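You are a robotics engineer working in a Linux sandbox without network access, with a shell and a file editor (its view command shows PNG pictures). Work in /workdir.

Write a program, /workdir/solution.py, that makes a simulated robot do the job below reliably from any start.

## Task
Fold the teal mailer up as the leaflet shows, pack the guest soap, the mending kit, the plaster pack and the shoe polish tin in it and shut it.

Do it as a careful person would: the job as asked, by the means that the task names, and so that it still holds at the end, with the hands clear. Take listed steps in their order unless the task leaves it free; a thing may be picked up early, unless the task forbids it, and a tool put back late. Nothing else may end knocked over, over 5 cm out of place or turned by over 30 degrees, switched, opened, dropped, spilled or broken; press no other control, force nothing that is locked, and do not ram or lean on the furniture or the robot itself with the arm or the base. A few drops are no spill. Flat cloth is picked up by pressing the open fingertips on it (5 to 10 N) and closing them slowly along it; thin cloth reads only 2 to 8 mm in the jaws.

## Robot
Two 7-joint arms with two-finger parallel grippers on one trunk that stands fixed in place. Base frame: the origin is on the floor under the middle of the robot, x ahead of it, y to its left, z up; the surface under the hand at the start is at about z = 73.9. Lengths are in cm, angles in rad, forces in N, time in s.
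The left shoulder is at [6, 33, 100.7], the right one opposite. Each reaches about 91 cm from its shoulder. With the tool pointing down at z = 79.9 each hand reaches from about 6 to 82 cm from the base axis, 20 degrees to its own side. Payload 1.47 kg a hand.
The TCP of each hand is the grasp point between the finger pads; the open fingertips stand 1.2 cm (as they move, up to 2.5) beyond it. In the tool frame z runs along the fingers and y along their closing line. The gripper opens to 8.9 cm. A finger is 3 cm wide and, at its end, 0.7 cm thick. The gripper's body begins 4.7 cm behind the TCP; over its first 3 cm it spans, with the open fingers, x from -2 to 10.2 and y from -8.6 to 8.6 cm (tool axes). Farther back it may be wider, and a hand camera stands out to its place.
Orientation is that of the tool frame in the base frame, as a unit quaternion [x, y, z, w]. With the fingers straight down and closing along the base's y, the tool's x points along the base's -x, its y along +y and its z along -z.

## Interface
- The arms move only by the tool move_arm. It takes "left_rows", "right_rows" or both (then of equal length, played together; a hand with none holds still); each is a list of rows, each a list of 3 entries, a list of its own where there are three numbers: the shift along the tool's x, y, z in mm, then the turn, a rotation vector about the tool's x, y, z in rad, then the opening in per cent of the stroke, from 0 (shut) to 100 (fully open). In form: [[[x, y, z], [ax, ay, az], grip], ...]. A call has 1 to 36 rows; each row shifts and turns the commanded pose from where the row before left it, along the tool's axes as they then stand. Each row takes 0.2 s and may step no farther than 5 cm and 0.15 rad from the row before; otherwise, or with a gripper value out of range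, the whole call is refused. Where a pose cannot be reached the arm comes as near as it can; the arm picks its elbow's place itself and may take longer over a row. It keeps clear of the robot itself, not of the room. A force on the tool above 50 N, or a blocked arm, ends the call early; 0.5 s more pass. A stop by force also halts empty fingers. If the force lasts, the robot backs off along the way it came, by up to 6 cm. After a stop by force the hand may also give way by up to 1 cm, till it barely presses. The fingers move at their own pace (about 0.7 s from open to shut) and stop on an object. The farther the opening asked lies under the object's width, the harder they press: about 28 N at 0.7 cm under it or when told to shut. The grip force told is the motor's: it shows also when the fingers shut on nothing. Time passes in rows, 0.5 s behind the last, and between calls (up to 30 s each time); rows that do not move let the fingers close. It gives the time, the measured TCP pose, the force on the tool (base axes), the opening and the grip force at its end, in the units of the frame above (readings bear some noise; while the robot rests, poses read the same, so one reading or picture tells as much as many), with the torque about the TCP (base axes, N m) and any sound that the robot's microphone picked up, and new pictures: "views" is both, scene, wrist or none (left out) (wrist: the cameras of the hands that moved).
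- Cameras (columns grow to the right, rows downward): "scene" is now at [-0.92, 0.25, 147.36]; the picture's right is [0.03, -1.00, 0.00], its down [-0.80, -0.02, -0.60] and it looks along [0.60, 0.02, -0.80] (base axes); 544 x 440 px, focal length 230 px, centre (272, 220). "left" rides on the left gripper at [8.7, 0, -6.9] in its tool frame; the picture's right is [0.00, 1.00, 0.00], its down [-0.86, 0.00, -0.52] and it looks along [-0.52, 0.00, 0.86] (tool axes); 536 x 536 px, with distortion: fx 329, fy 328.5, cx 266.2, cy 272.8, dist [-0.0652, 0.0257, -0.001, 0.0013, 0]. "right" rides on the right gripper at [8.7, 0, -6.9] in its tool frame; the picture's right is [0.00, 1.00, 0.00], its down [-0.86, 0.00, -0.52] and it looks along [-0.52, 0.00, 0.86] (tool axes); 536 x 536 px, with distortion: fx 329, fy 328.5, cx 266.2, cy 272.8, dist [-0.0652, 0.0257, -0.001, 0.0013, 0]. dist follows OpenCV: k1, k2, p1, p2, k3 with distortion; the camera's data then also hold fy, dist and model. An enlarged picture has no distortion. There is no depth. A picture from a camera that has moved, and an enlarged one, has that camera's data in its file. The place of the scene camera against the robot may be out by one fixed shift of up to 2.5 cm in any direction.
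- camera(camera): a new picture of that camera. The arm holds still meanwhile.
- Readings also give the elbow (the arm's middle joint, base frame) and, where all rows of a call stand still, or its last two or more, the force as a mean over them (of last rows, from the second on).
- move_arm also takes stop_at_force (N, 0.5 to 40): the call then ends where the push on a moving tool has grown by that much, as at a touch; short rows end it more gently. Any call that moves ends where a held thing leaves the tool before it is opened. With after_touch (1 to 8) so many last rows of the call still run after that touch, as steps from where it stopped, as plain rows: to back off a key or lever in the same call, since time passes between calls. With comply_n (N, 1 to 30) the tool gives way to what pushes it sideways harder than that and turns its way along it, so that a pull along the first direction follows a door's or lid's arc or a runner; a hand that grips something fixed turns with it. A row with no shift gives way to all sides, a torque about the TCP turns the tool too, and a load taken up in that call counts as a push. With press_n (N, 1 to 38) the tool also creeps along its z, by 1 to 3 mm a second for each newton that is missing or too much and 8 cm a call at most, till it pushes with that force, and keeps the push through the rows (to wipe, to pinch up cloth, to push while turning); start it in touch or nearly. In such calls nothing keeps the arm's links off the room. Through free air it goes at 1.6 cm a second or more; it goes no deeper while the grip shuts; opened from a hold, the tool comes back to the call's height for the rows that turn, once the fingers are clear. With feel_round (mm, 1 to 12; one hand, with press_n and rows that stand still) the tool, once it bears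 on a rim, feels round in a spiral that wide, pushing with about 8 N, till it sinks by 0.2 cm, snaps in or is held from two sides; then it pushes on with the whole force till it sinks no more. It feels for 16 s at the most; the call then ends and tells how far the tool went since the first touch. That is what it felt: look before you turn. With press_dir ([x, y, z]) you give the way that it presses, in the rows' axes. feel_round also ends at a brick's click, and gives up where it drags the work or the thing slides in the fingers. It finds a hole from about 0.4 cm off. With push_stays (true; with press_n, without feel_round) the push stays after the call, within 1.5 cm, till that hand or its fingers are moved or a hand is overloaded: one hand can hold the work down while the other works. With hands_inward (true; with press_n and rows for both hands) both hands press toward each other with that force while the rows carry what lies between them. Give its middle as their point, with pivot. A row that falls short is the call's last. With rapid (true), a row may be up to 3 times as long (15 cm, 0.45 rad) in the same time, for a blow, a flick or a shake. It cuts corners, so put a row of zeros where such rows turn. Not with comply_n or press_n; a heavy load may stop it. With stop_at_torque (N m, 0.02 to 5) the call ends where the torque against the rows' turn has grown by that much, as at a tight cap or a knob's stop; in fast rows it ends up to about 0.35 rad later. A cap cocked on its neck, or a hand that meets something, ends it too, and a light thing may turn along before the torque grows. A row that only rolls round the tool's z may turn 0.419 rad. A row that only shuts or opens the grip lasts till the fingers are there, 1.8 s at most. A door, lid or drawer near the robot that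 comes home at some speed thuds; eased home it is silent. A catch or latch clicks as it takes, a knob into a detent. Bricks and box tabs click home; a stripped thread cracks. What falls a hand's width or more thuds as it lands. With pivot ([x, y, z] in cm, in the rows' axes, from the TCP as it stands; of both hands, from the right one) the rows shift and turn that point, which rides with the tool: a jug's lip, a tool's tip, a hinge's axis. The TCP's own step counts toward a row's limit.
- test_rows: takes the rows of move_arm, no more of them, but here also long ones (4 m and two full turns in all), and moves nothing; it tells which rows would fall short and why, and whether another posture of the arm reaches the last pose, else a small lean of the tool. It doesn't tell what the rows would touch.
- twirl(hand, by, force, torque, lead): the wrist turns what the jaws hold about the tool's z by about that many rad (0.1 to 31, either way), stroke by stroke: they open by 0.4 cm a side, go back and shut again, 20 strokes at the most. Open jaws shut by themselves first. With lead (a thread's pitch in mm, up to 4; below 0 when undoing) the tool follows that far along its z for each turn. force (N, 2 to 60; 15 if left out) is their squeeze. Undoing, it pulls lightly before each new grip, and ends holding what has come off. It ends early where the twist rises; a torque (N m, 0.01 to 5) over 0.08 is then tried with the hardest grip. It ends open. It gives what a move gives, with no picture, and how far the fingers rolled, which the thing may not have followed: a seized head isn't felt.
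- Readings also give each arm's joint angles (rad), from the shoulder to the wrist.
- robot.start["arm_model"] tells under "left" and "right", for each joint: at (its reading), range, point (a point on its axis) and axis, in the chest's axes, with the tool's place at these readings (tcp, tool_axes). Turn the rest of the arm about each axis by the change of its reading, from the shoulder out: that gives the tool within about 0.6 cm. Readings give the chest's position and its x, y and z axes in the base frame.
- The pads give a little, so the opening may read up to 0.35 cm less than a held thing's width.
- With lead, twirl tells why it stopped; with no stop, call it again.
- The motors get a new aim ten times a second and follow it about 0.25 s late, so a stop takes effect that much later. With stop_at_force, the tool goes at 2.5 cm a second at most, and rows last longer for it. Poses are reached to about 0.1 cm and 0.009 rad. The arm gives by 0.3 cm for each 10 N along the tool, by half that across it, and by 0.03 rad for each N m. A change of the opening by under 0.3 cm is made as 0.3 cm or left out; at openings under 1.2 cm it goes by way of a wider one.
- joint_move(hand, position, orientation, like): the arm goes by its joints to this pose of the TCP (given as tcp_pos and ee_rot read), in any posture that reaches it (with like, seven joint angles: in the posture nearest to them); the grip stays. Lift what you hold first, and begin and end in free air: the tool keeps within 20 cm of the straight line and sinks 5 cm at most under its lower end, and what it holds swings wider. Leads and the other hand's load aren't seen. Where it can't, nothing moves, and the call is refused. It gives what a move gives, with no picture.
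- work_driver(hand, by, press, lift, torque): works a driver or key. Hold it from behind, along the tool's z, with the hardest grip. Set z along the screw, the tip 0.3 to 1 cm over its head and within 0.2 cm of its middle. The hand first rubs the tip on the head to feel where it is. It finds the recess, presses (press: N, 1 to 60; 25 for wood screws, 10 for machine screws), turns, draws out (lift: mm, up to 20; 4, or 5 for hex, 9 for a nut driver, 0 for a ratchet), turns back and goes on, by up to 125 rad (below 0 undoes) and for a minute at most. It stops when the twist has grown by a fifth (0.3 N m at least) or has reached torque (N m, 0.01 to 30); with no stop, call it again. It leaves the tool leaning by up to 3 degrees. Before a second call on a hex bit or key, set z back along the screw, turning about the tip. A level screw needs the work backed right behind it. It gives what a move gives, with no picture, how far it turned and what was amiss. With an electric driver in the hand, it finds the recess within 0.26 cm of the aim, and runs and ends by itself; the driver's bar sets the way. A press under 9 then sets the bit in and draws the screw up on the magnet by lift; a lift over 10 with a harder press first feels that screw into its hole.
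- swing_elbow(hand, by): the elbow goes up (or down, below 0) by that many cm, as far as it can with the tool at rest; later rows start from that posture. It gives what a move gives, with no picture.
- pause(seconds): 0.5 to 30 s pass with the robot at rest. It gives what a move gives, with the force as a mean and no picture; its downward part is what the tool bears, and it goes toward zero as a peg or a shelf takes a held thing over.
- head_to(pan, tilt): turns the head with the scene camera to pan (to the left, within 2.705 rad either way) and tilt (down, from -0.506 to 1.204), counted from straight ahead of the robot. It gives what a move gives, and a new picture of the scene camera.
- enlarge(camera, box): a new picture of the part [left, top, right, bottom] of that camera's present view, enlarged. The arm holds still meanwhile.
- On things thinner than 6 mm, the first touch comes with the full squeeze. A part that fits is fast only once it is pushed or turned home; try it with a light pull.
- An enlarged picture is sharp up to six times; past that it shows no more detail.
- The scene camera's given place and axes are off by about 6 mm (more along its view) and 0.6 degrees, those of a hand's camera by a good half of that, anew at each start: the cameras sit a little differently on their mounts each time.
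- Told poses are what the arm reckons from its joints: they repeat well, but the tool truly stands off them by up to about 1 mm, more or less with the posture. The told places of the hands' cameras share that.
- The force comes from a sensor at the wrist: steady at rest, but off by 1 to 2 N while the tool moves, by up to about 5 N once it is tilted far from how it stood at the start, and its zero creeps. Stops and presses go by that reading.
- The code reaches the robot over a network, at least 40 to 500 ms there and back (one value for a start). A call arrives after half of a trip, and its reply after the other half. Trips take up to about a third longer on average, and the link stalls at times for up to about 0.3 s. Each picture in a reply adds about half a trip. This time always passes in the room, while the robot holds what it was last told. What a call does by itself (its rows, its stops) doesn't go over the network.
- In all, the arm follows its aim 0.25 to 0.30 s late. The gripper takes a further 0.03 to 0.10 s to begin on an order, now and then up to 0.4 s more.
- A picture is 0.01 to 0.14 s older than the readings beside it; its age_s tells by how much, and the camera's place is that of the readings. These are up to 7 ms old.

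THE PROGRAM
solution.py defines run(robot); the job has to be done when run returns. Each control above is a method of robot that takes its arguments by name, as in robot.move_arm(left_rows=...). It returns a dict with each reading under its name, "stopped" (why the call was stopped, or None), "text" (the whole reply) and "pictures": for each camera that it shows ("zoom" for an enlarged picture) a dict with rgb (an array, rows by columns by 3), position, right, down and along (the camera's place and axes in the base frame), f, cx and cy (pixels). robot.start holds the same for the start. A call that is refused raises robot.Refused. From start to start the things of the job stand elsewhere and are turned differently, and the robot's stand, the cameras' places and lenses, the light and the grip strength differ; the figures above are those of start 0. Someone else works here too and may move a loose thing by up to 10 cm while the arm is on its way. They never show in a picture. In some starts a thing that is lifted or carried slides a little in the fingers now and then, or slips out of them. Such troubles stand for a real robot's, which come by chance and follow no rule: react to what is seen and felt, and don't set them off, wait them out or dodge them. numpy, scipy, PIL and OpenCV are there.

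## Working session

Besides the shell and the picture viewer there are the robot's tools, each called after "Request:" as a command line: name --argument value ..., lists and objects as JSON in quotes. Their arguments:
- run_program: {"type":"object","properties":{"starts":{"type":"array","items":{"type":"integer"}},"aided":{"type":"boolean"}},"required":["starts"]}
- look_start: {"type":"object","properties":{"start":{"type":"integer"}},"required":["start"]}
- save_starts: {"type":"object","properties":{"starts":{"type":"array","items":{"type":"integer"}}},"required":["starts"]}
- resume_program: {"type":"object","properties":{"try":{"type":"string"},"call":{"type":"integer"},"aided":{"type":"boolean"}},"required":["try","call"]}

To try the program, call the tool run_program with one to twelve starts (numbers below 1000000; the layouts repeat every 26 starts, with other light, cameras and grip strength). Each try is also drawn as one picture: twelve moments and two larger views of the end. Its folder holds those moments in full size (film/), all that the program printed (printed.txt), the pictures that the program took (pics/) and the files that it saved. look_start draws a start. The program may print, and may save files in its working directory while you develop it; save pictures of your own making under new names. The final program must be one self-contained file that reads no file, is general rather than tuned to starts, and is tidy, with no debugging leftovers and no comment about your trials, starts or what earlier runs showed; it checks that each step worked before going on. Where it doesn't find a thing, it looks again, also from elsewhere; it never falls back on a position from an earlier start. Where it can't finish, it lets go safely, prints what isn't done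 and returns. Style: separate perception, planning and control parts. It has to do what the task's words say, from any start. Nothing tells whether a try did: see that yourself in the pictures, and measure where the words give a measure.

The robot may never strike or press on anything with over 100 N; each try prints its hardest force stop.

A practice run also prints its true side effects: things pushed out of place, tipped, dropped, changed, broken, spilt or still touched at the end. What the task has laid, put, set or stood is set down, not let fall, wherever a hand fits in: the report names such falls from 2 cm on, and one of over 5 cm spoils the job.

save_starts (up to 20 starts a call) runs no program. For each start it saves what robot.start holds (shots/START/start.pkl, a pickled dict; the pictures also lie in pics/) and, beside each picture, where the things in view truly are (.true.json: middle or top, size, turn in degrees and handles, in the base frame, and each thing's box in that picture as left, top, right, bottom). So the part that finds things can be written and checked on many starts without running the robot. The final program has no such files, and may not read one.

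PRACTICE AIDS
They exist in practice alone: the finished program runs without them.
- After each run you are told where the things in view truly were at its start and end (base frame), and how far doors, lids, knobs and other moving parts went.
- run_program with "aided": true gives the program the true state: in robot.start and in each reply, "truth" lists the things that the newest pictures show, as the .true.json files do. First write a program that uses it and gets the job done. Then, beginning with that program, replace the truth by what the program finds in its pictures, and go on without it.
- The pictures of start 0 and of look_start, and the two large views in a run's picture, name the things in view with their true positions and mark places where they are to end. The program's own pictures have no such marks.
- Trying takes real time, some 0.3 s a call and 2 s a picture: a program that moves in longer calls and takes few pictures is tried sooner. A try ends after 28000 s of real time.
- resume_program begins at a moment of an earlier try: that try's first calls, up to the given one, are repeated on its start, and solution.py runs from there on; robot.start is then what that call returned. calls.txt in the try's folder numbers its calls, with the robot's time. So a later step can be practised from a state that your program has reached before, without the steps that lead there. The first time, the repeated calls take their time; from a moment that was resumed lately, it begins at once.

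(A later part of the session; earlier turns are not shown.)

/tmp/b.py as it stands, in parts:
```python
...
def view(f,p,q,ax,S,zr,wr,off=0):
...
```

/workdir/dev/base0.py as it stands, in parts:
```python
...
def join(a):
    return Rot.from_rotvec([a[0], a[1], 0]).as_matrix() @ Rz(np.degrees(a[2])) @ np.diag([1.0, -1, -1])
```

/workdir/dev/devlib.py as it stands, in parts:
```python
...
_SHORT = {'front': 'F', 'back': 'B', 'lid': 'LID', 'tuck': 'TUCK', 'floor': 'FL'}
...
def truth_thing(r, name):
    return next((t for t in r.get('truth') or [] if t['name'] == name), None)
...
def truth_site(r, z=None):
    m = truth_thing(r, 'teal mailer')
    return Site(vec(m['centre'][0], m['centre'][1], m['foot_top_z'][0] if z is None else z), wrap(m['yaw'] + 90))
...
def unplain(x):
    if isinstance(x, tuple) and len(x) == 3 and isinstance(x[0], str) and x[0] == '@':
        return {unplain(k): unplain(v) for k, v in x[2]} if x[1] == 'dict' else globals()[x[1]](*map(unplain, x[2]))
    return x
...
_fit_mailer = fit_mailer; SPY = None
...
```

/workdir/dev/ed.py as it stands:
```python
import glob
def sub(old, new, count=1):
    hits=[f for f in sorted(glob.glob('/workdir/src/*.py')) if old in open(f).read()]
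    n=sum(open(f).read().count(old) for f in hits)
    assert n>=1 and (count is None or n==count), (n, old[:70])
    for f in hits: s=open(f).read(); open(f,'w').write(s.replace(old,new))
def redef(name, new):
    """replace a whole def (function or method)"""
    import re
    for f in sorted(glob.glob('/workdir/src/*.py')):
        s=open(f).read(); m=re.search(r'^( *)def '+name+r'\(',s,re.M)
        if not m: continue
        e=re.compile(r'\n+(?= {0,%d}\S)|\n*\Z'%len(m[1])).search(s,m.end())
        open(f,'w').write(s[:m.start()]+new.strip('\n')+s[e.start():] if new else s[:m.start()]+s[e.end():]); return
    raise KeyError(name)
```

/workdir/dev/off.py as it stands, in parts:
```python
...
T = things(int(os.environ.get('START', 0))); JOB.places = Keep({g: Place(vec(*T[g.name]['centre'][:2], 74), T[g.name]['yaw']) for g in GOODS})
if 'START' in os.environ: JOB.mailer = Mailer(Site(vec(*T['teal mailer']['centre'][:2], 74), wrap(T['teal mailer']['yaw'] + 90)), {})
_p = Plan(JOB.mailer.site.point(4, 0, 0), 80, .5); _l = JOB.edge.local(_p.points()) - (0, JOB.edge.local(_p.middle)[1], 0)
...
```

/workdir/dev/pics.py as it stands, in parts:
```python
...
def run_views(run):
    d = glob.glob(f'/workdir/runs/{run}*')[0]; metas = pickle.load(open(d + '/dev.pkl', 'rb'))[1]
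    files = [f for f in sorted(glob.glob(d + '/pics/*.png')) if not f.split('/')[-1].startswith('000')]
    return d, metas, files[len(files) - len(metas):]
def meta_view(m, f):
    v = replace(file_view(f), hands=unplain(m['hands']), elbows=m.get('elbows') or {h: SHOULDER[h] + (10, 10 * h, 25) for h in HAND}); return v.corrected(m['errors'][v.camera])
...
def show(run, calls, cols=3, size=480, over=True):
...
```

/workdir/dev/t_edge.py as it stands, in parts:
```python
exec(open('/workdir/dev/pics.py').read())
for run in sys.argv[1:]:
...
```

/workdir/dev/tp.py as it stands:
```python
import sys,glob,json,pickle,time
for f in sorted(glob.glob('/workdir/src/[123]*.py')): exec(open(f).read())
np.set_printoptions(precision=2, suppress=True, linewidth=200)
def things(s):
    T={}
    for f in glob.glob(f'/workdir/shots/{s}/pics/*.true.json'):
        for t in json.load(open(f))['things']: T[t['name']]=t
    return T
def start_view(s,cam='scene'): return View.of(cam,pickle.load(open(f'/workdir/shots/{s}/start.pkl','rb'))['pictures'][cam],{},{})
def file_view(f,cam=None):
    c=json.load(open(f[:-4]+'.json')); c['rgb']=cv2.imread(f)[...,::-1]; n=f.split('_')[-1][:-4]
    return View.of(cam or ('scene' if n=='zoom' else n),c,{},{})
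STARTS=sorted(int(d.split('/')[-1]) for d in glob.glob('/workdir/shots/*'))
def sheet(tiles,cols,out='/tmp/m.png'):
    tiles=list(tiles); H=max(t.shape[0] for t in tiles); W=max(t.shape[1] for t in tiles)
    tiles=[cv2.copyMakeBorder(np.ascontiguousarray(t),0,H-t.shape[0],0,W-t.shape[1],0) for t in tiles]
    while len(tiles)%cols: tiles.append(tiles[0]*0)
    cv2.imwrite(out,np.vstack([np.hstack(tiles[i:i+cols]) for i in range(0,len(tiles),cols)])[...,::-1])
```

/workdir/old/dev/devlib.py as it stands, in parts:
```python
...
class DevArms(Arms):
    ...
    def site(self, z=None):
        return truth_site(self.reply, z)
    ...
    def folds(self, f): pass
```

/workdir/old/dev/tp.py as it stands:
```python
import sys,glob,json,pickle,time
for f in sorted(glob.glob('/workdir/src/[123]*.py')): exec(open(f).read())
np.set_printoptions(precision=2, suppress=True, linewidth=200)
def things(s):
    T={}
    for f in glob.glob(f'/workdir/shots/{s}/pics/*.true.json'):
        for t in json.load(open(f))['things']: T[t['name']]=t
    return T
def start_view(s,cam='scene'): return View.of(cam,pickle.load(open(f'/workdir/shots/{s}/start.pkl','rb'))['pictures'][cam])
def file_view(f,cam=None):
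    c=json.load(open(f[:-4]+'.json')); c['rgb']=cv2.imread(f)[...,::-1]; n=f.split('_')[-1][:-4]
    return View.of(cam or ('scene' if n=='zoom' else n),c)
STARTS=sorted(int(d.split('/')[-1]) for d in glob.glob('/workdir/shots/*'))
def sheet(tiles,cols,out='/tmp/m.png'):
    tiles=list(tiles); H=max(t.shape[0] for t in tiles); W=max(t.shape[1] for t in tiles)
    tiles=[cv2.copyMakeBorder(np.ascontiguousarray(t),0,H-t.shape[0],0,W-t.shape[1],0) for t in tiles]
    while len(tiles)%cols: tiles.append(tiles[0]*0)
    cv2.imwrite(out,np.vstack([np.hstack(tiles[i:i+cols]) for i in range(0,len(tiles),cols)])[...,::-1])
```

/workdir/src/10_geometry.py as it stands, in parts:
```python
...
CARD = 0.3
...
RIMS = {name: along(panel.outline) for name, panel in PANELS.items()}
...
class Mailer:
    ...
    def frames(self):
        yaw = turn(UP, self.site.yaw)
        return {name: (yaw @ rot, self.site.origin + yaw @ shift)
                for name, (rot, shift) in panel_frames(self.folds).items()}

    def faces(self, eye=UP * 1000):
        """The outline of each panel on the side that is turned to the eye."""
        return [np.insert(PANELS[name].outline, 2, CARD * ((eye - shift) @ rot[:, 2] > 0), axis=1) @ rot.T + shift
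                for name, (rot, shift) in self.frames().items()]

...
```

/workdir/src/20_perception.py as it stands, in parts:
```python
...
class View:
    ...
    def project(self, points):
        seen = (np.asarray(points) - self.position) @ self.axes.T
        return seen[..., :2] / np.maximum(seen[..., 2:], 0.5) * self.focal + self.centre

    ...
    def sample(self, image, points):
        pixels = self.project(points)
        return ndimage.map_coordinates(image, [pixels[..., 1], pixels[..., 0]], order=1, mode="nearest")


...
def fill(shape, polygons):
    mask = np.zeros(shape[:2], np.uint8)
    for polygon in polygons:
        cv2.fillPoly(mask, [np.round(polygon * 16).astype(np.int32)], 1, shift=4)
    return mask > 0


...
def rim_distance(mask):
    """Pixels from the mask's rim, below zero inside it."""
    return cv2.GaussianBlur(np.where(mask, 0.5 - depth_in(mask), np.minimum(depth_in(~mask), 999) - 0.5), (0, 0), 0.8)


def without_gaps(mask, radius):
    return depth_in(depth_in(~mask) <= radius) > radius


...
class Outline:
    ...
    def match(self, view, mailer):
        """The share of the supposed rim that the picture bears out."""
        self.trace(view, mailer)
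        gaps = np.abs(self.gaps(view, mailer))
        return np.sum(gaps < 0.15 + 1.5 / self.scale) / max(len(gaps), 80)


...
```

```bash
cd /workdir && dev/t 041_start5 8 | head -12; dev/t 041_start5 8 2 | head -12; grep -m1 "out of reach" runs/041_start5/trace.txt | cut -c1-700; echo; dev/t 041_start9 4 | head -16; dev/t 041_start9 4 2 | sed -n '10,16p'
```

```text
183  _take:448 rw4.03 M[48.8,0.3,74.7]y1t0 B=90 F=91 LID=-11 
185 2 m0.93 d0.1,0.1,0  0.2s
186  _pinch:457 rw4.03 M[48.8,0.3,74.7]y1t0 B=90 F=91 LID=-11 
187  _approach:464 rw4.03 M[48.8,0.3,74.7]y1t0 B=90 F=91 LID=-11 
188  _pinch:459 rw0.29 M[48.9,0.3,74.8]y1t0 B=90 F=90 LID=-11 
189 1 m1.00 d0.3,-0.1,0  0.1s
190  fold_tuck_and_wings:734 rw0.29 M[48.9,0.3,74.8]y1t0 B=90 F=90 LID=-11 
191  _take:448 lF0,1,-2w6.00 rw0.29 M[48.9,0.3,74.7]y1t0 B=90 F=90 
193 2 m0.89 d0.1,0.1,-0 LID=-10(-11) TUCK=-60(0) 0.3s
194  _pinch:457 lw6.00 rw0.29 M[48.9,0.3,74.7]y1t0 B=90 F=90 
195  _approach:464 lw6.00 rw0.29 M[48.9,0.3,74.7]y1t0 B=91 F=90 LID=-9 
196  _approach:464 lw6.00 rw0.29 M[48.9,0.3,74.7]y1t0 B=91 F=90 LID=-9 left hand out of reach, approached as far as the arm can
183 _take:448 [-1.8,0.6,1.8,2.0,-0.6,1.3,-0.4][50.44,44.18,97.82]g22 [-1.8,-0.1,2.4,2.3,0.2,0.8,2.0][43.66,-6.4,87.01]g0
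185 m0.93 
186 _pinch:457 [-1.8,0.6,1.8,2.0,-0.6,1.3,-0.4][50.44,44.17,97.82]g22 [-1.8,-0.1,2.4,2.3,0.2,0.8,2.0][43.65,-6.32,87.0]g0
187 _approach:464 [-1.8,0.6,1.8,2.0,-0.6,1.3,-0.4][50.44,44.17,97.82]g23 [-1.9,-0.3,2.5,2.3,0.4,0.6,1.8][43.67,-5.89,79.96]g0
188 _pinch:459 [-1.8,0.6,1.8,2.0,-0.6,1.3,-0.4][50.45,44.17,97.82]g22 [-1.9,-0.3,2.5,2.3,0.4,0.6,1.9][43.66,-5.87,80.06]g25
189 m1.00 
190 fold_tuck_and_wings:734 [-1.8,0.4,1.7,2.2,0.3,1.1,0.9][50.19,28.04,98.05]g23 [-1.9,-0.3,2.5,2.3,0.4,0.6,1.9][43.64,-5.87,80.05]g25
191 _take:448 [-1.1,0.7,1.3,2.0,0.7,1.0,1.4][56.65,13.85,97.63]g0 [-1.9,-0.3,2.5,2.3,0.4,0.6,1.9][43.65,-5.87,80.05]g25
193 m0.89 
194 _pinch:457 [-0.6,1.1,0.9,1.3,0.6,1.5,2.4][62.21,13.77,93.24]g0 [-1.9,-0.3,2.5,2.3,0.4,0.6,1.8][43.63,-5.87,80.04]g25
195 _approach:464 [-0.8,1.8,1.6,1.5,-0.4,1.2,-2.2][59.83,7.11,92.31]g0 [-1.9,-0.3,2.5,2.3,0.4,0.6,1.8][43.63,-5.85,80.05]g25
196 _approach:464 [-0.7,2.1,1.9,1.5,-0.7,1.3,-3.1][59.32,5.71,92.32]g0 [-1.9,-0.3,2.5,2.3,0.4,0.6,1.8][43.64,-5.87,80.04]g25
196 s8 move _approach:1464 t414 lF0,1,-1w6.00 rF1,1,0w0.29 M[48.9,0.3,74.7]y1t0 B=91 F=90 LID=-9 rBE=90 rFE=90 rIN=89 rOUT=90 rTOP=90 left hand out of reach, approached as far as the arm can: row 8 (row 8: joint 2, 7 at its end (1 is at the sho ## [-0.7,2.1,1.9,1.5,-0.7,1.3,-3.1][59.32,5.71,92.32]g0 [-1.9,-0.3,2.5,2.3,0.4,0.6,1.8][43.64,-5.87,80.04]g25 ## gu[49.1,38.0,75.4]y-96t0 me[61.7,39.1,75.4]y-28t0 pl[46.4,-35.4,75.4]y122t0 sh[58.7,-34.1,75.4]y-130t0

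100  _take:448 lw4.05 M[51.7,-18.7,74.6]y-28t0 B=62 F=78 LID=-13 lFE=-13 rFE=-13 
102 2 m0.96 d0.0,-0.1,-1  0.1s
103  _pinch:457 lw4.05 M[51.7,-18.7,74.6]y-28t0 B=62 F=78 LID=-13 lFE=-13 rFE=-13 
104  _approach:464 lw4.05 M[51.7,-18.7,74.6]y-28t0 B=62 F=78 LID=-13 lFE=-13 rFE=-13 
105  _pinch:459 lw0.28 M[51.7,-18.7,74.6]y-29t0 B=62 F=78 LID=-13 lFE=-13 rFE=-13 
106 1 m0.96 d-0.1,-0.1,0  0.1s
107  fold_ears:632 lw0.28 M[51.7,-18.8,74.7]y-29t0 B=60 F=84 LID=-13 lFE=-13 rFE=-13 
108  _fold_ear:646 lw0.28 rF-2,0,0w0.00 M[51.7,-18.7,74.6]y-29t0 B=60 F=84 lFE=-13 
110 2 m0.96 d-0.1,-0.2,0 B=60(60) 0.1s
111  _fold_ear:650 lw0.28 rF-2,0,0w0.00 M[51.7,-18.7,74.6]y-29t0 F=84 lFE=-13 
112  _fold_ear:651 lw0.32 rF-2,0,2w0.00 M[51.7,-18.7,74.7]y-28t0 B=53 F=84 LID=-13 lFE=-13 rBE=160 rFE=-13 
113  _fold_ear:652 lw0.28 rF-2,0,1w0.00 M[51.6,-18.7,74.6]y-29t0 F=84 lFE=-13 rBE=82 rFE=-13 
114  _fold_ear:654 lw0.28 rF-2,0,1w0.00 M[51.7,-18.7,74.6]y-29t0 F=84 lFE=-13 rBE=82 rFE=-13 
115  _fold_ear:646 lw0.28 rF-2,0,0w0.00 M[51.6,-18.7,74.6]y-29t0 B=53 F=84 lFE=-13 rFE=-13 right hand out of reach, approached as far as the arm can: row 3 (row 3: the ar
116  _release:572 lw1.47 rF-2,0,0w0.00 M[51.6,-18.7,74.6]y-29t0 B=53 F=78 lFE=-13 rFE=-13 
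117  _release:575 lw1.47 M[51.6,-18.7,74.6]y-29t0 F=78 lFE=-13 rBE=82 rFE=-13 
111 _fold_ear:650 [0.2,0.7,0.7,1.7,-0.6,0.8,2.2][49.35,-10.56,79.93]g26 [-1.7,1.2,1.1,2.4,-0.6,0.2,-1.1][53.53,-36.76,77.66]g23
112 _fold_ear:651 [0.2,0.7,0.7,1.7,-0.6,0.8,2.2][49.36,-10.55,79.96]g25 [-1.0,0.6,0.9,2.7,-0.3,-0.5,-1.0][51.93,-27.05,78.84]g23
113 _fold_ear:652 [0.2,0.7,0.7,1.7,-0.6,0.8,2.2][49.34,-10.48,79.9]g25 [-1.7,0.9,1.0,2.8,-0.8,-0.2,-1.0][47.11,-32.15,79.35]g23
114 _fold_ear:654 [0.2,0.7,0.7,1.7,-0.6,0.8,2.2][49.34,-10.5,79.9]g25 [-2.2,1.1,1.3,2.8,-0.8,0.2,-1.1][44.14,-37.39,83.37]g22
115 _fold_ear:646 [0.2,0.7,0.7,1.7,-0.6,0.8,2.2][49.33,-10.53,79.91]g25 [-2.6,1.7,1.4,2.9,-1.3,1.0,-0.7][36.15,-35.54,85.59]g23
116 _release:572 [0.2,0.7,0.7,1.7,-0.6,0.8,2.2][49.2,-10.26,81.98]g0 [-2.6,1.7,1.4,2.9,-1.3,1.0,-0.7][36.15,-35.55,85.57]g22
117 _release:575 [0.1,0.6,0.8,1.7,-0.5,0.9,2.1][48.76,-9.47,88.86]g0 [-2.6,1.7,1.4,2.9,-1.3,1.0,-0.7][36.15,-35.56,85.57]g22
```

```bash
cd /workdir && dev/t 041_start1 13 | head -50
```

```text
279 1 m0.96 d0.2,0.0,1 LID=-10(-11) TUCK=56(55) 0.1s
279 1 m0.94 d0.2,0.0,1 LID=-8(-11) TUCK=54(55) 0.1s
280  _swing_lid:804 rw7.51 M[52.1,-0.1,74.0]y0t0 B=90 F=90 LID=-11 TUCK=55 lW=90 
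281 1 m0.98 d0.2,0.0,1  0.1s
282  _swing_lid:807 rw7.51 M[52.0,-0.1,74.0]y1t0 B=90 F=90 LID=-11 TUCK=55 lW=90 
283  _approach:464 rF0,0,2w5.43 M[52.1,0.1,74.0]y1t0 B=91 F=90 LID=36 TUCK=121 lW=90 stopped in row 36 (right hand): the held 
284  _approach:464 rF-2,0,5w5.76 M[51.4,0.1,74.0]y0t0 B=91 F=90 LID=58 TUCK=118 lW=90 
285  _approach:464 rF-2,1,4w6.36 M[51.6,0.1,74.0]y0t0 B=91 F=90 LID=73 TUCK=102 lW=90 stopped in row 12 (right hand): the forc
286  _release:572 lw1.20 rF-1,0,6w6.44 M[51.6,0.1,74.0]y0t0 B=91 F=91 LID=73 TUCK=103 lW=90 
287  _release:575 lw1.20 rF-1,0,6w6.44 M[51.6,0.1,74.0]y0t0 B=91 F=91 LID=73 TUCK=103 lW=90 
288  _withdraw:440 lw1.20 rF-1,0,6w6.44 M[51.6,0.1,74.0]y0t0 B=91 F=91 LID=73 TUCK=103 lW=90 
289  _release:572 lw1.20 rw7.64 M[51.6,0.1,74.0]y0t0 B=91 F=90 LID=70 TUCK=104 lW=90 
290  _release:575 lw1.20 rw7.64 M[51.6,0.1,74.0]y0t0 F=90 LID=70 TUCK=104 lW=90 rW=90 
291  _withdraw:440 lw1.20 rw7.64 M[51.6,0.1,74.0]y0t0 lW=90 rW=90 
292  rest:434 M[51.6,0.1,74.0]y0t0 lW=90 rW=90 
293  rest:436 M[51.6,0.1,74.0]y0t0 lW=90 rW=90 
294 1 m1.00 d0.0,-0.0,0 LID=41(70) TUCK=55(104) 0.1s
294 1 m1.00 d0.0,-0.0,0 LID=41(70) TUCK=0(104) 0.1s
294 1 m1.00 d0.0,-0.0,0 LID=41(70) TUCK=65(104) 0.1s
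294 1 m1.00 d0.0,-0.0,0 LID=41(70) TUCK=60(104) 0.1s
294 1 m1.00 d0.1,-0.0,0 LID=123(70) TUCK=90(104) 0.1s
295  rest:434 M[51.6,0.1,74.0]y0t0 lW=90 rW=90 
296 1 m1.00 d0.0,-0.0,0 LID=41(70) TUCK=-0(104) 0.1s
296 1 m1.00 d0.0,-0.0,0 LID=41(70) TUCK=0(104) 0.1s
296 1 m1.00 d0.0,-0.0,0 LID=41(70) TUCK=65(104) 0.1s
296 1 m1.00 d0.0,-0.0,0 LID=41(70) TUCK=60(104) 0.1s
296 1 m1.00 d0.1,-0.0,1 LID=123(70) TUCK=90(104) 0.1s
297  _take:448 rw4.04 M[51.6,0.1,74.0]y0t0 B=91 F=90 LID=70 TUCK=104 rW=90 
299 2 m1.00 d0.0,-0.0,0  0.2s
300  _pinch:457 rw4.04 M[51.6,0.1,74.0]y0t0 B=91 F=90 LID=70 TUCK=104 rW=90 
301  _approach:464 rF-2,0,2w4.12 M[51.2,0.0,74.0]y-1t0 B=91 F=89 LID=91 TUCK=88 rW=90 stopped in row 12 (right hand): the forc
302  _release:572 rw5.32 M[51.6,0.1,74.0]y0t0 B=91 F=89 LID=91 TUCK=88 rW=90 
303  _release:575 rw5.32 M[51.6,0.1,74.0]y0t0 B=91 F=89 LID=91 TUCK=88 rW=90 
304  _withdraw:440 rw5.32 M[51.6,0.1,74.0]y0t0 B=91 F=89 LID=91 TUCK=88 rW=90 
305  rest:434 M[51.6,0.1,74.0]y0t0 lW=90 
306  rest:436 M[51.6,0.1,74.0]y0t0 lW=90 
307 1 m1.00 d0.0,-0.0,0 LID=41(91) TUCK=54(88) 0.1s
307 1 m1.00 d0.0,-0.0,0 LID=41(91) TUCK=0(88) 0.1s
307 1 m1.00 d0.0,-0.0,0 LID=41(91) TUCK=65(88) 0.1s
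307 1 m1.00 d0.0,-0.0,0 LID=41(91) TUCK=60(88) 0.1s
307 1 m1.00 d0.1,-0.0,0 LID=123(91) TUCK=90(88) 0.1s
308  rest:434 M[51.6,0.1,74.0]y0t0 lW=90 
309 1 m1.00 d0.0,-0.0,0 LID=41(91) TUCK=54(88) 0.1s
309 1 m1.00 d0.0,-0.0,0 LID=41(91) TUCK=-1(88) 0.1s
309 1 m1.00 d0.0,-0.0,0 LID=41(91) TUCK=65(88) 0.1s
309 1 m1.00 d0.0,-0.0,0 LID=41(91) TUCK=60(88) 0.1s
309 1 m1.00 d0.1,-0.0,0 LID=123(91) TUCK=90(88) 0.1s
310  _take:448 rw4.00 M[51.6,0.1,74.0]y0t0 B=91 F=89 LID=91 TUCK=88 rW=90 
312 2 m0.96 d0.0,-0.0,0  0.1s
313  _pinch:457 rw4.00 M[51.6,0.1,74.0]y0t0 B=91 F=89 LID=91 TUCK=88 rW=90 
```

```bash
cd /workdir && python3 - <<'E'
exec(open('dev/pics.py').read())
show('041_start5',[192,193],2,480)
E
grep "^285 " runs/041_start1/trace.txt | cut -c1-420;  grep "^284 " runs/041_start1/trace.txt | cut -c1-420; dev/t 038_start2 13 | head -20
```

```text
285 s13 move _approach:1464 t619 lF1,0,0w0.00 rF-2,1,4w6.36 M[51.6,0.1,74.0]y0t0 B=91 F=90 LID=73 TUCK=102 lBE=90 lFE=90 lIN=92 lOUT=90 lTOP=87 lW=90 stopped in row 12 (right hand): the force on the tool changed by as much as was asked; the commanded pose now  ## [-0.6,1.3,1.1,1.5,-0.0,1.0,0.1][59.91,6.5,77.98]g23 [-0.1,0.6,0.9,2.0,-0.8,0.8,2.8][49.14,3.02,82.8]g0 ## gu[53.8,4.5,75.1]y-90t0 me[49.8,3.9,75.0]y90t0 pl[
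284 s13 move _approach:1464 t616 lF1,0,0w0.00 rF-2,0,5w5.76 M[51.4,0.1,74.0]y0t0 B=91 F=90 LID=58 TUCK=118 lBE=90 lFE=90 lIN=92 lOUT=90 lTOP=87 lW=90  ## [-0.6,1.3,1.1,1.5,-0.0,1.0,0.1][59.9,6.5,77.99]g23 [-0.0,0.6,0.9,1.9,-0.8,0.8,2.8][49.75,2.95,83.86]g2 ## gu[53.7,4.5,75.1]y-90t0 me[49.7,3.8,75.0]y90t0 pl[54.1,-3.9,75.0]y91t0 sh[49.9,-4.5,75.0]y31t0
316 1 m0.96 d0.1,0.0,-0 LID=-9(-11) TUCK=56(53) 0.1s
317  shut:701 rw7.57 M[54.6,-0.2,74.4]y-3t0 B=90 F=90 LID=-11 TUCK=53 lW=84 
318  shut:704 rF3,1,11w5.60 M[54.3,0.0,74.4]y-3t0 B=91 F=90 LID=28 TUCK=121 lW=84 rW=84 
319  shut:704 rF4,-3,19w6.08 M[52.6,0.2,74.4]y-4t0 B=91 F=90 LID=22 TUCK=101 lW=85 rW=84 
320  shut:705 rF-1,0,7w6.64 M[52.5,0.3,74.4]y-4t0 B=91 F=90 LID=26 TUCK=94 lW=85 rW=85 stopped in row 13 (right hand): the force on t
321  _release:507 lw1.20 rF-1,-1,7w6.64 M[52.5,0.3,74.4]y-4t0 B=91 F=90 LID=26 TUCK=94 lW=85 rW=85 
322  _release:510 lw1.20 rF-1,-1,7w6.60 M[52.5,0.3,74.4]y-4t0 B=91 F=90 LID=26 TUCK=94 lW=85 rW=85 
323  _withdraw:375 lw1.20 rF-1,-1,7w6.60 M[52.5,0.3,74.4]y-4t0 B=91 F=90 LID=26 TUCK=94 lW=85 rW=85 
324  _release:507 lw1.20 rw7.80 M[52.3,0.5,74.4]y-4t0 B=91 F=90 LID=16 TUCK=77 lW=85 rW=85 
325  _release:510 lw1.20 rw7.80 M[51.8,0.5,74.4]y-4t0 B=91 F=90 LID=10 TUCK=67 lW=85 rW=85 
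326  _withdraw:375 lw1.20 rw7.80 M[51.8,0.5,74.4]y-4t0 lW=85 rW=85 
327  rest:369 M[51.8,0.5,74.4]y-4t0 lW=85 rW=85 
328  rest:371 M[51.8,0.5,74.4]y-4t0 lW=85 rW=85 
329 1 m0.59 d-4.1,0.2,0  0.1s
331 1 m0.54 d2.9,0.0,-176  0.2s
332  rest:369 M[51.8,0.5,74.4]y-4t0 TUCK=67 lW=85 rW=85 
333 1 m0.97 d0.2,0.0,-0 LID=14(10) TUCK=30(67) 0.1s
334  shut:701 rw7.51 M[51.8,0.5,74.4]y-4t0 B=91 F=90 LID=10 TUCK=67 lW=85 rW=85 
335  shut:704 lF2,0,0w0.00 rF-5,1,4w5.60 M[52.1,0.5,74.4]y-4t0 B=91 F=90 LID=57 TUCK=108 lW=88 rW=88 
336  shut:704 rF-2,-1,6w5.64 M[52.1,0.5,74.4]y-4t0 B=91 F=90 LID=64 TUCK=107 lW=88 rW=88 
```

View /tmp/m.png

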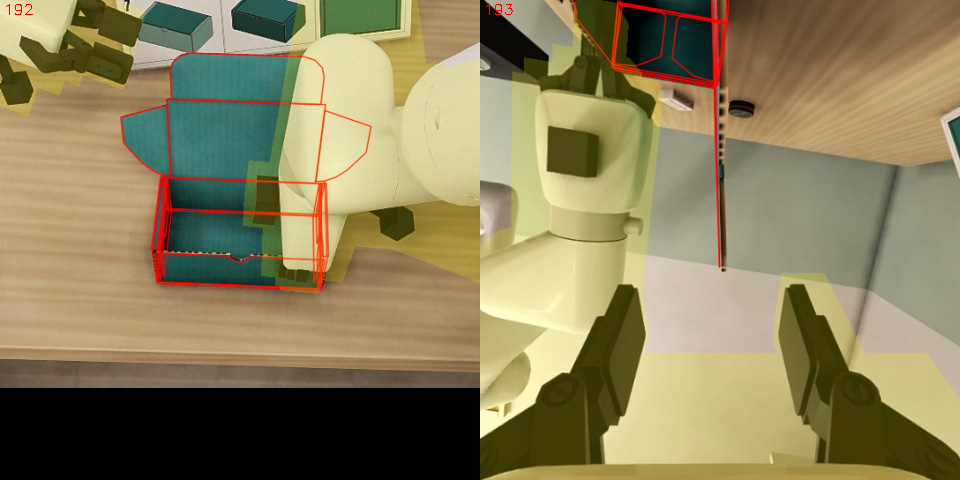

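```bash
cd /workdir && dev/t 041_start5 8 2 | grep rest | head -8 | cut -c1-150; dev/t 041_start9 4 2 | grep -E "rest|_fold_ear:646" | head -12 | cut -c1-150; grep -h "out of reach" runs/0[0-3]*/printed.txt | cut -c1-600 | head -4
```

```text
204 rest:434 [-2.0,0.2,1.8,2.0,-0.2,1.2,-0.7][50.58,44.28,98.12]g21 [-1.7,0.8,1.8,2.0,-0.8,1.4,-0.3][50.56,-44.06,98.08]g22
226 rest:434 [-2.7,-1.6,1.5,1.3,3.0,2.7,-3.1][62.55,19.45,94.87]g0 [-1.8,0.6,2.0,2.4,-0.5,1.1,2.0][43.82,-27.89,93.21]g0
228 rest:434 [-2.7,-1.6,1.5,1.3,3.0,2.7,-3.1][62.56,19.44,94.87]g22 [-1.8,0.6,2.0,2.4,-0.5,1.1,2.0][44.08,-28.45,93.44]g22
234 rest:434 [-2.4,-1.7,0.9,1.9,1.5,2.3,-1.8][50.56,44.1,98.14]g23 [-1.6,1.1,1.9,2.0,-1.0,1.7,-0.1][50.6,-44.07,98.13]g20
235 rest:436 [-1.7,0.6,1.8,2.0,-0.6,1.3,-0.4][50.61,44.09,98.14]g22 [-1.6,1.1,1.9,2.0,-1.0,1.7,-0.1][50.59,-44.07,98.15]g20
236 rest:436 [-1.7,0.6,1.8,2.0,-0.6,1.3,-0.4][50.61,44.12,98.14]g23 [-1.7,0.6,1.8,2.0,-0.6,1.3,-0.4][50.67,-44.18,98.09]g21
238 rest:434 [-1.8,0.6,1.8,2.0,-0.6,1.3,-0.4][50.6,44.12,98.16]g23 [-1.8,0.6,1.8,2.0,-0.6,1.3,-0.4][50.55,-44.06,98.18]g21
260 rest:434 [-2.0,0.3,1.8,2.0,-0.3,1.2,-0.6][50.44,43.95,98.22]g21 [-1.6,0.9,1.8,2.0,-0.9,1.5,-0.2][50.71,-44.15,98.14]g23
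108 _fold_ear:646 [0.2,0.7,0.7,1.7,-0.6,0.8,2.2][49.36,-10.55,79.93]g25 [-2.1,1.2,1.4,2.4,-0.5,0.6,-1.2][49.28,-44.26,85.69]g23
115 _fold_ear:646 [0.2,0.7,0.7,1.7,-0.6,0.8,2.2][49.33,-10.53,79.91]g25 [-2.6,1.7,1.4,2.9,-1.3,1.0,-0.7][36.15,-35.54,85.59]g23
122 rest:434 [-1.6,0.3,1.7,2.0,-0.3,1.2,-0.6][52.01,30.65,98.1]g22 [-2.0,0.8,1.8,2.0,-0.8,1.4,-0.3][45.53,-56.59,98.08]g23
123 rest:436 [-1.6,0.3,1.7,2.0,-0.3,1.2,-0.6][52.01,30.66,98.1]g23 [-2.1,0.4,1.7,2.0,-0.4,1.2,-0.6][45.48,-56.58,98.11]g23
125 rest:434 [-1.6,0.3,1.8,2.0,-0.3,1.2,-0.6][51.93,30.69,98.1]g23 [-2.1,0.4,1.7,2.0,-0.4,1.2,-0.6][45.49,-56.55,98.07]g22
134 _fold_ear:646 [-1.6,-0.9,2.2,1.7,1.0,1.0,1.3][49.3,-10.64,80.02]g25 [-2.1,1.2,1.4,2.5,-0.5,0.5,-1.2][49.09,-44.45,85.67]g23
141 _fold_ear:646 [-1.6,-0.9,2.2,1.7,1.0,1.0,1.3][49.31,-10.72,80.03]g25 [-2.6,1.8,1.4,2.9,-1.3,1.1,-0.7][36.09,-35.63,85.45]g23
148 rest:434 [-1.7,0.2,1.8,2.0,-0.2,1.1,-0.7][51.91,30.68,97.99]g23 [-1.9,0.8,1.8,2.0,-0.8,1.5,-0.3][45.63,-56.59,98.0]g23
149 rest:436 [-1.7,0.2,1.8,2.0,-0.2,1.1,-0.7][51.91,30.72,97.99]g23 [-2.1,0.4,1.7,2.0,-0.4,1.2,-0.6][45.47,-56.62,98.07]g23
151 rest:434 [-1.7,0.2,1.8,2.0,-0.2,1.1,-0.7][51.87,30.84,98.0]g23 [-2.1,0.4,1.7,2.0,-0.4,1.2,-0.6][45.53,-56.48,98.06]g22
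160 _fold_ear:646 [-1.7,-0.8,2.3,1.7,0.9,0.9,1.3][49.37,-10.58,80.02]g25 [-2.0,1.2,1.4,2.4,-0.5,0.5,-1.2][49.38,-44.48,85.34]g22
167 _fold_ear:646 [-1.7,-0.8,2.3,1.7,0.9,0.9,1.3][49.36,-10.6,80.04]g25 [-2.6,1.6,1.5,2.9,-1.2,0.8,-0.8][36.97,-35.69,85.46]g23
right hand out of reach, approached as far as the arm can: row 11 (row 11: the arm is stretched; short by 3.9 cm and 0.052 rad)
g t8.2 l:[ 41.59   8.6  106.11] F[-0.4  0.8  0. ] w8.88 M[50.1, 3.7, 74.0] y-86 t0  ['left hand out of reach, approached as far as the arm can: row 1 (row 1: joint 7 at its end (1 is at the shoulder); short by 1.2 cm and 0.105 rad)']
g t11.1 l:[ 41.64   8.05 106.17] F[0.2 0.5 0. ] w4.48 M[50.1, 3.7, 74.0] y-86 t0  ['left hand out of reach, approached as far as the arm can: row 1 (row 1: joint 7 at its end (1 is at the shoulder); short by 1.1 cm and 0.087 rad)']
g t18.8 l:[ 38.97  -0.01 110.18] F[ 0.3  1.  -0.2] w8.88 M[50.1, 3.7, 74.0] y-86 t0  ['left hand out of reach, approached as far as the arm can: row 1 (row 1: joint 5, 7 at its end (1 is at the shoulder); short by 0.1 cm and 0.122 rad)']
```

```bash
cd /workdir && cat > dev/t_fits.py <<'E'
"""refit every look of these runs offline; prints only the poor ones"""
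exec(open('/workdir/dev/pics.py').read())
import re as _re
for run in sys.argv[1:]:
    d,metas,files=run_views(run); by={m['call']:(m,f) for m,f in zip(metas,files)}; inv={v:k for k,v in _SHORT.items()}; out=''; E=[]; seen=set()
    for l in open(d+'/trace.txt'):
        k=_re.match(r'(\d+) s(\d+) fit(\d)',l)
        if not k or k[2]=='0' or int(k[1]) not in by or k[1] in seen: continue
        seen.add(k[1]); c,n=int(k[1]),int(k[3]); cr=[inv[x] for x in _re.findall(r'(\w+)=',l)]
        m=by[c][0]; g=unplain(m['mailer']); s,match=_fit_mailer([meta_view(*by[i]) for i in range(c-n+1,c+1)],g,cr)
        t=truth_site(m,0) if truth_thing(m,'teal mailer') else g.site
        e=(*(s.site.origin-t.origin)[:2],s.site.yaw-t.yaw); E.append(e)
        if match<.8 or max(abs(e[0]),abs(e[1]))>.35 or abs(e[2])>2 or any(abs(s.folds[x]-m['known'].get(x,0))>6 for x in cr):
            out+=f"{c}s{k[2]}/{n} m{match:.2f} {e[0]:.1f},{e[1]:.1f},{e[2]:.0f}"+''.join(f" {_SHORT[x]}{s.folds[x]:.0f}({m['known'].get(x,0):.0f})" for x in cr)+' | '
    print(run,len(E),'rms',np.sqrt(np.mean(np.square(E),0)),out.replace('-0.0','0').replace('0.0','0')[:500])
E
python3 dev/t_fits.py 041_start0 041_start1 041_start5 041_start9
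python3 - <<'E'
exec(open('dev/ed.py').read())
redef('trace','''
    def trace(self, view, mailer):
        """Picks the points of the panels that lie on the silhouette's rim; card that is seen edge-on shows no teal."""
        silhouette = fill(view.rgb.shape, [view.project(face) for face in mailer.faces(view.position)])
        around = without_gaps(~without_gaps(silhouette, 0.4 * self.scale), 0.4 * self.scale)
        off_rim = np.abs(rim_distance(around))
        for name, (rot, shift) in mailer.frames().items():
            points = np.insert(RIMS[name][0], 2, CARD * ((view.position - shift) @ rot[:, 2] > 0), axis=1)
            placed = points @ rot.T + shift
            self.rim[name] = points[(view.sample(self.open, placed) > 5) & (view.sample(off_rim, placed) < 1.4)]
''')
E
python3 dev/t_fits.py 041_start0 041_start1 041_start5 041_start9
```

```text
041_start0 46 rms [0.11 0.07 0.28] 56s2/1 m0.79 0,0,-0 | 204s8/2 m1.00 0,0.1,0 LID-13(-11) TUCK-62(1) | 217s8/1 m0.99 0.1,0.1,-0 LID-8(-11) TUCK-67(1) | 229s8/2 m0.99 0.1,0.1,0 LID-10(-11) TUCK-66(1) | 240s8/1 m0.99 0.2,0.1,-0 LID-8(-11) TUCK-66(1) | 252s8/2 m0.99 0,0.1,-0 LID-10(-11) TUCK-63(1) | 266s8/1 m0.99 0.1,0,0 LID-7(-11) TUCK-68(1) | 278s8/2 m0.96 0,0.1,0 LID-10(-11) TUCK-64(1) | 292s8/1 m0.99 0.1,0,0 LID-7(-11) TUCK-68(1) | 304s8/2 m0.96 0,0.1,-0 LID-9(-11) TUCK-64(1) | 
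041_start1 49 rms [0.13 0.08 0.33] 46s2/1 m0.77 0.1,0,-0 | 294s13/1 m1.00 0,0,0 LID41(70) TUCK56(104) | 296s13/1 m1.00 0,0,0 LID41(70) TUCK55(104) | 307s13/1 m1.00 0,0,0 LID41(91) TUCK-0(88) | 309s13/1 m1.00 0,0,0 LID41(91) TUCK54(88) | 320s13/1 m0.99 0,0,0 LID41(91) TUCK54(88) | 322s13/1 m1.00 0.1,-0.1,-0 LID147(91) TUCK90(88) | 327s13/1 m1.00 0.1,0,-0 LID150(92) TUCK90(88) | 328s13/1 m1.00 0,0,-0 LID40(92) TUCK42(88) | 329s13/1 m0.83 0,0,-0 LID41(92) TUCK-6(88) | 
041_start5 43 rms [0.16 0.07 0.4 ] 193s8/2 m0.89 0.1,0.1,-0 LID-10(-11) TUCK-60(0) | 205s8/1 m0.98 0.2,0,0 LID-7(-11) TUCK-66(0) | 216s8/2 m0.99 0.1,0,0 LID-9(-11) TUCK-64(0) | 227s8/1 m0.99 0.3,0,0 LID-7(-10) TUCK-66(0) | 249s8/2 m0.97 0.1,0,-0 LID-8(-11) TUCK-64(0) | 262s8/1 m0.99 0.2,0,0 LID-7(-10) TUCK-66(0) | 274s8/2 m0.98 0.2,0,-0 LID-8(-11) TUCK-65(0) | 
041_start9 29 rms [0.05 0.15 0.37] 132s4/1 m0.76 -0.1,-0.3,-1 | 
041_start0 46 rms [0.11 0.06 0.3 ] 56s2/1 m0.79 0,0,-0 | 217s8/1 m0.99 0.1,0.1,-0 LID-8(-11) TUCK-67(1) | 240s8/1 m0.99 0.2,0.1,-0 LID-8(-11) TUCK-66(1) | 266s8/1 m0.99 0.1,0,0 LID-7(-11) TUCK-68(1) | 292s8/1 m0.99 0.1,0,0 LID-7(-11) TUCK-68(1) | 
041_start1 49 rms [0.13 0.08 0.32] 46s2/1 m0.77 0.1,0,-0 | 294s13/1 m1.00 0,0,0 LID41(70) TUCK56(104) | 296s13/1 m1.00 0,0,0 LID41(70) TUCK55(104) | 307s13/1 m1.00 0,0,0 LID41(91) TUCK-0(88) | 309s13/1 m1.00 0,0,0 LID41(91) TUCK54(88) | 320s13/1 m0.99 0,0,0 LID41(91) TUCK54(88) | 322s13/1 m1.00 0.1,-0.1,-0 LID147(91) TUCK90(88) | 327s13/1 m1.00 0.1,0,-0 LID149(92) TUCK90(88) | 328s13/1 m1.00 0,0,-0 LID40(92) TUCK42(88) | 329s13/1 m0.84 0,0,-0 LID41(92) TUCK-6(88) | 
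041_start5 43 rms [0.16 0.07 0.4 ] 205s8/1 m0.98 0.2,0,0 LID-7(-11) TUCK-66(0) | 227s8/1 m0.99 0.3,0,0 LID-7(-10) TUCK-66(0) | 262s8/1 m0.99 0.2,0,0 LID-7(-10) TUCK-66(0) | 
041_start9 29 rms [0.05 0.15 0.37] 132s4/1 m0.76 -0.1,-0.3,-1 | 
```

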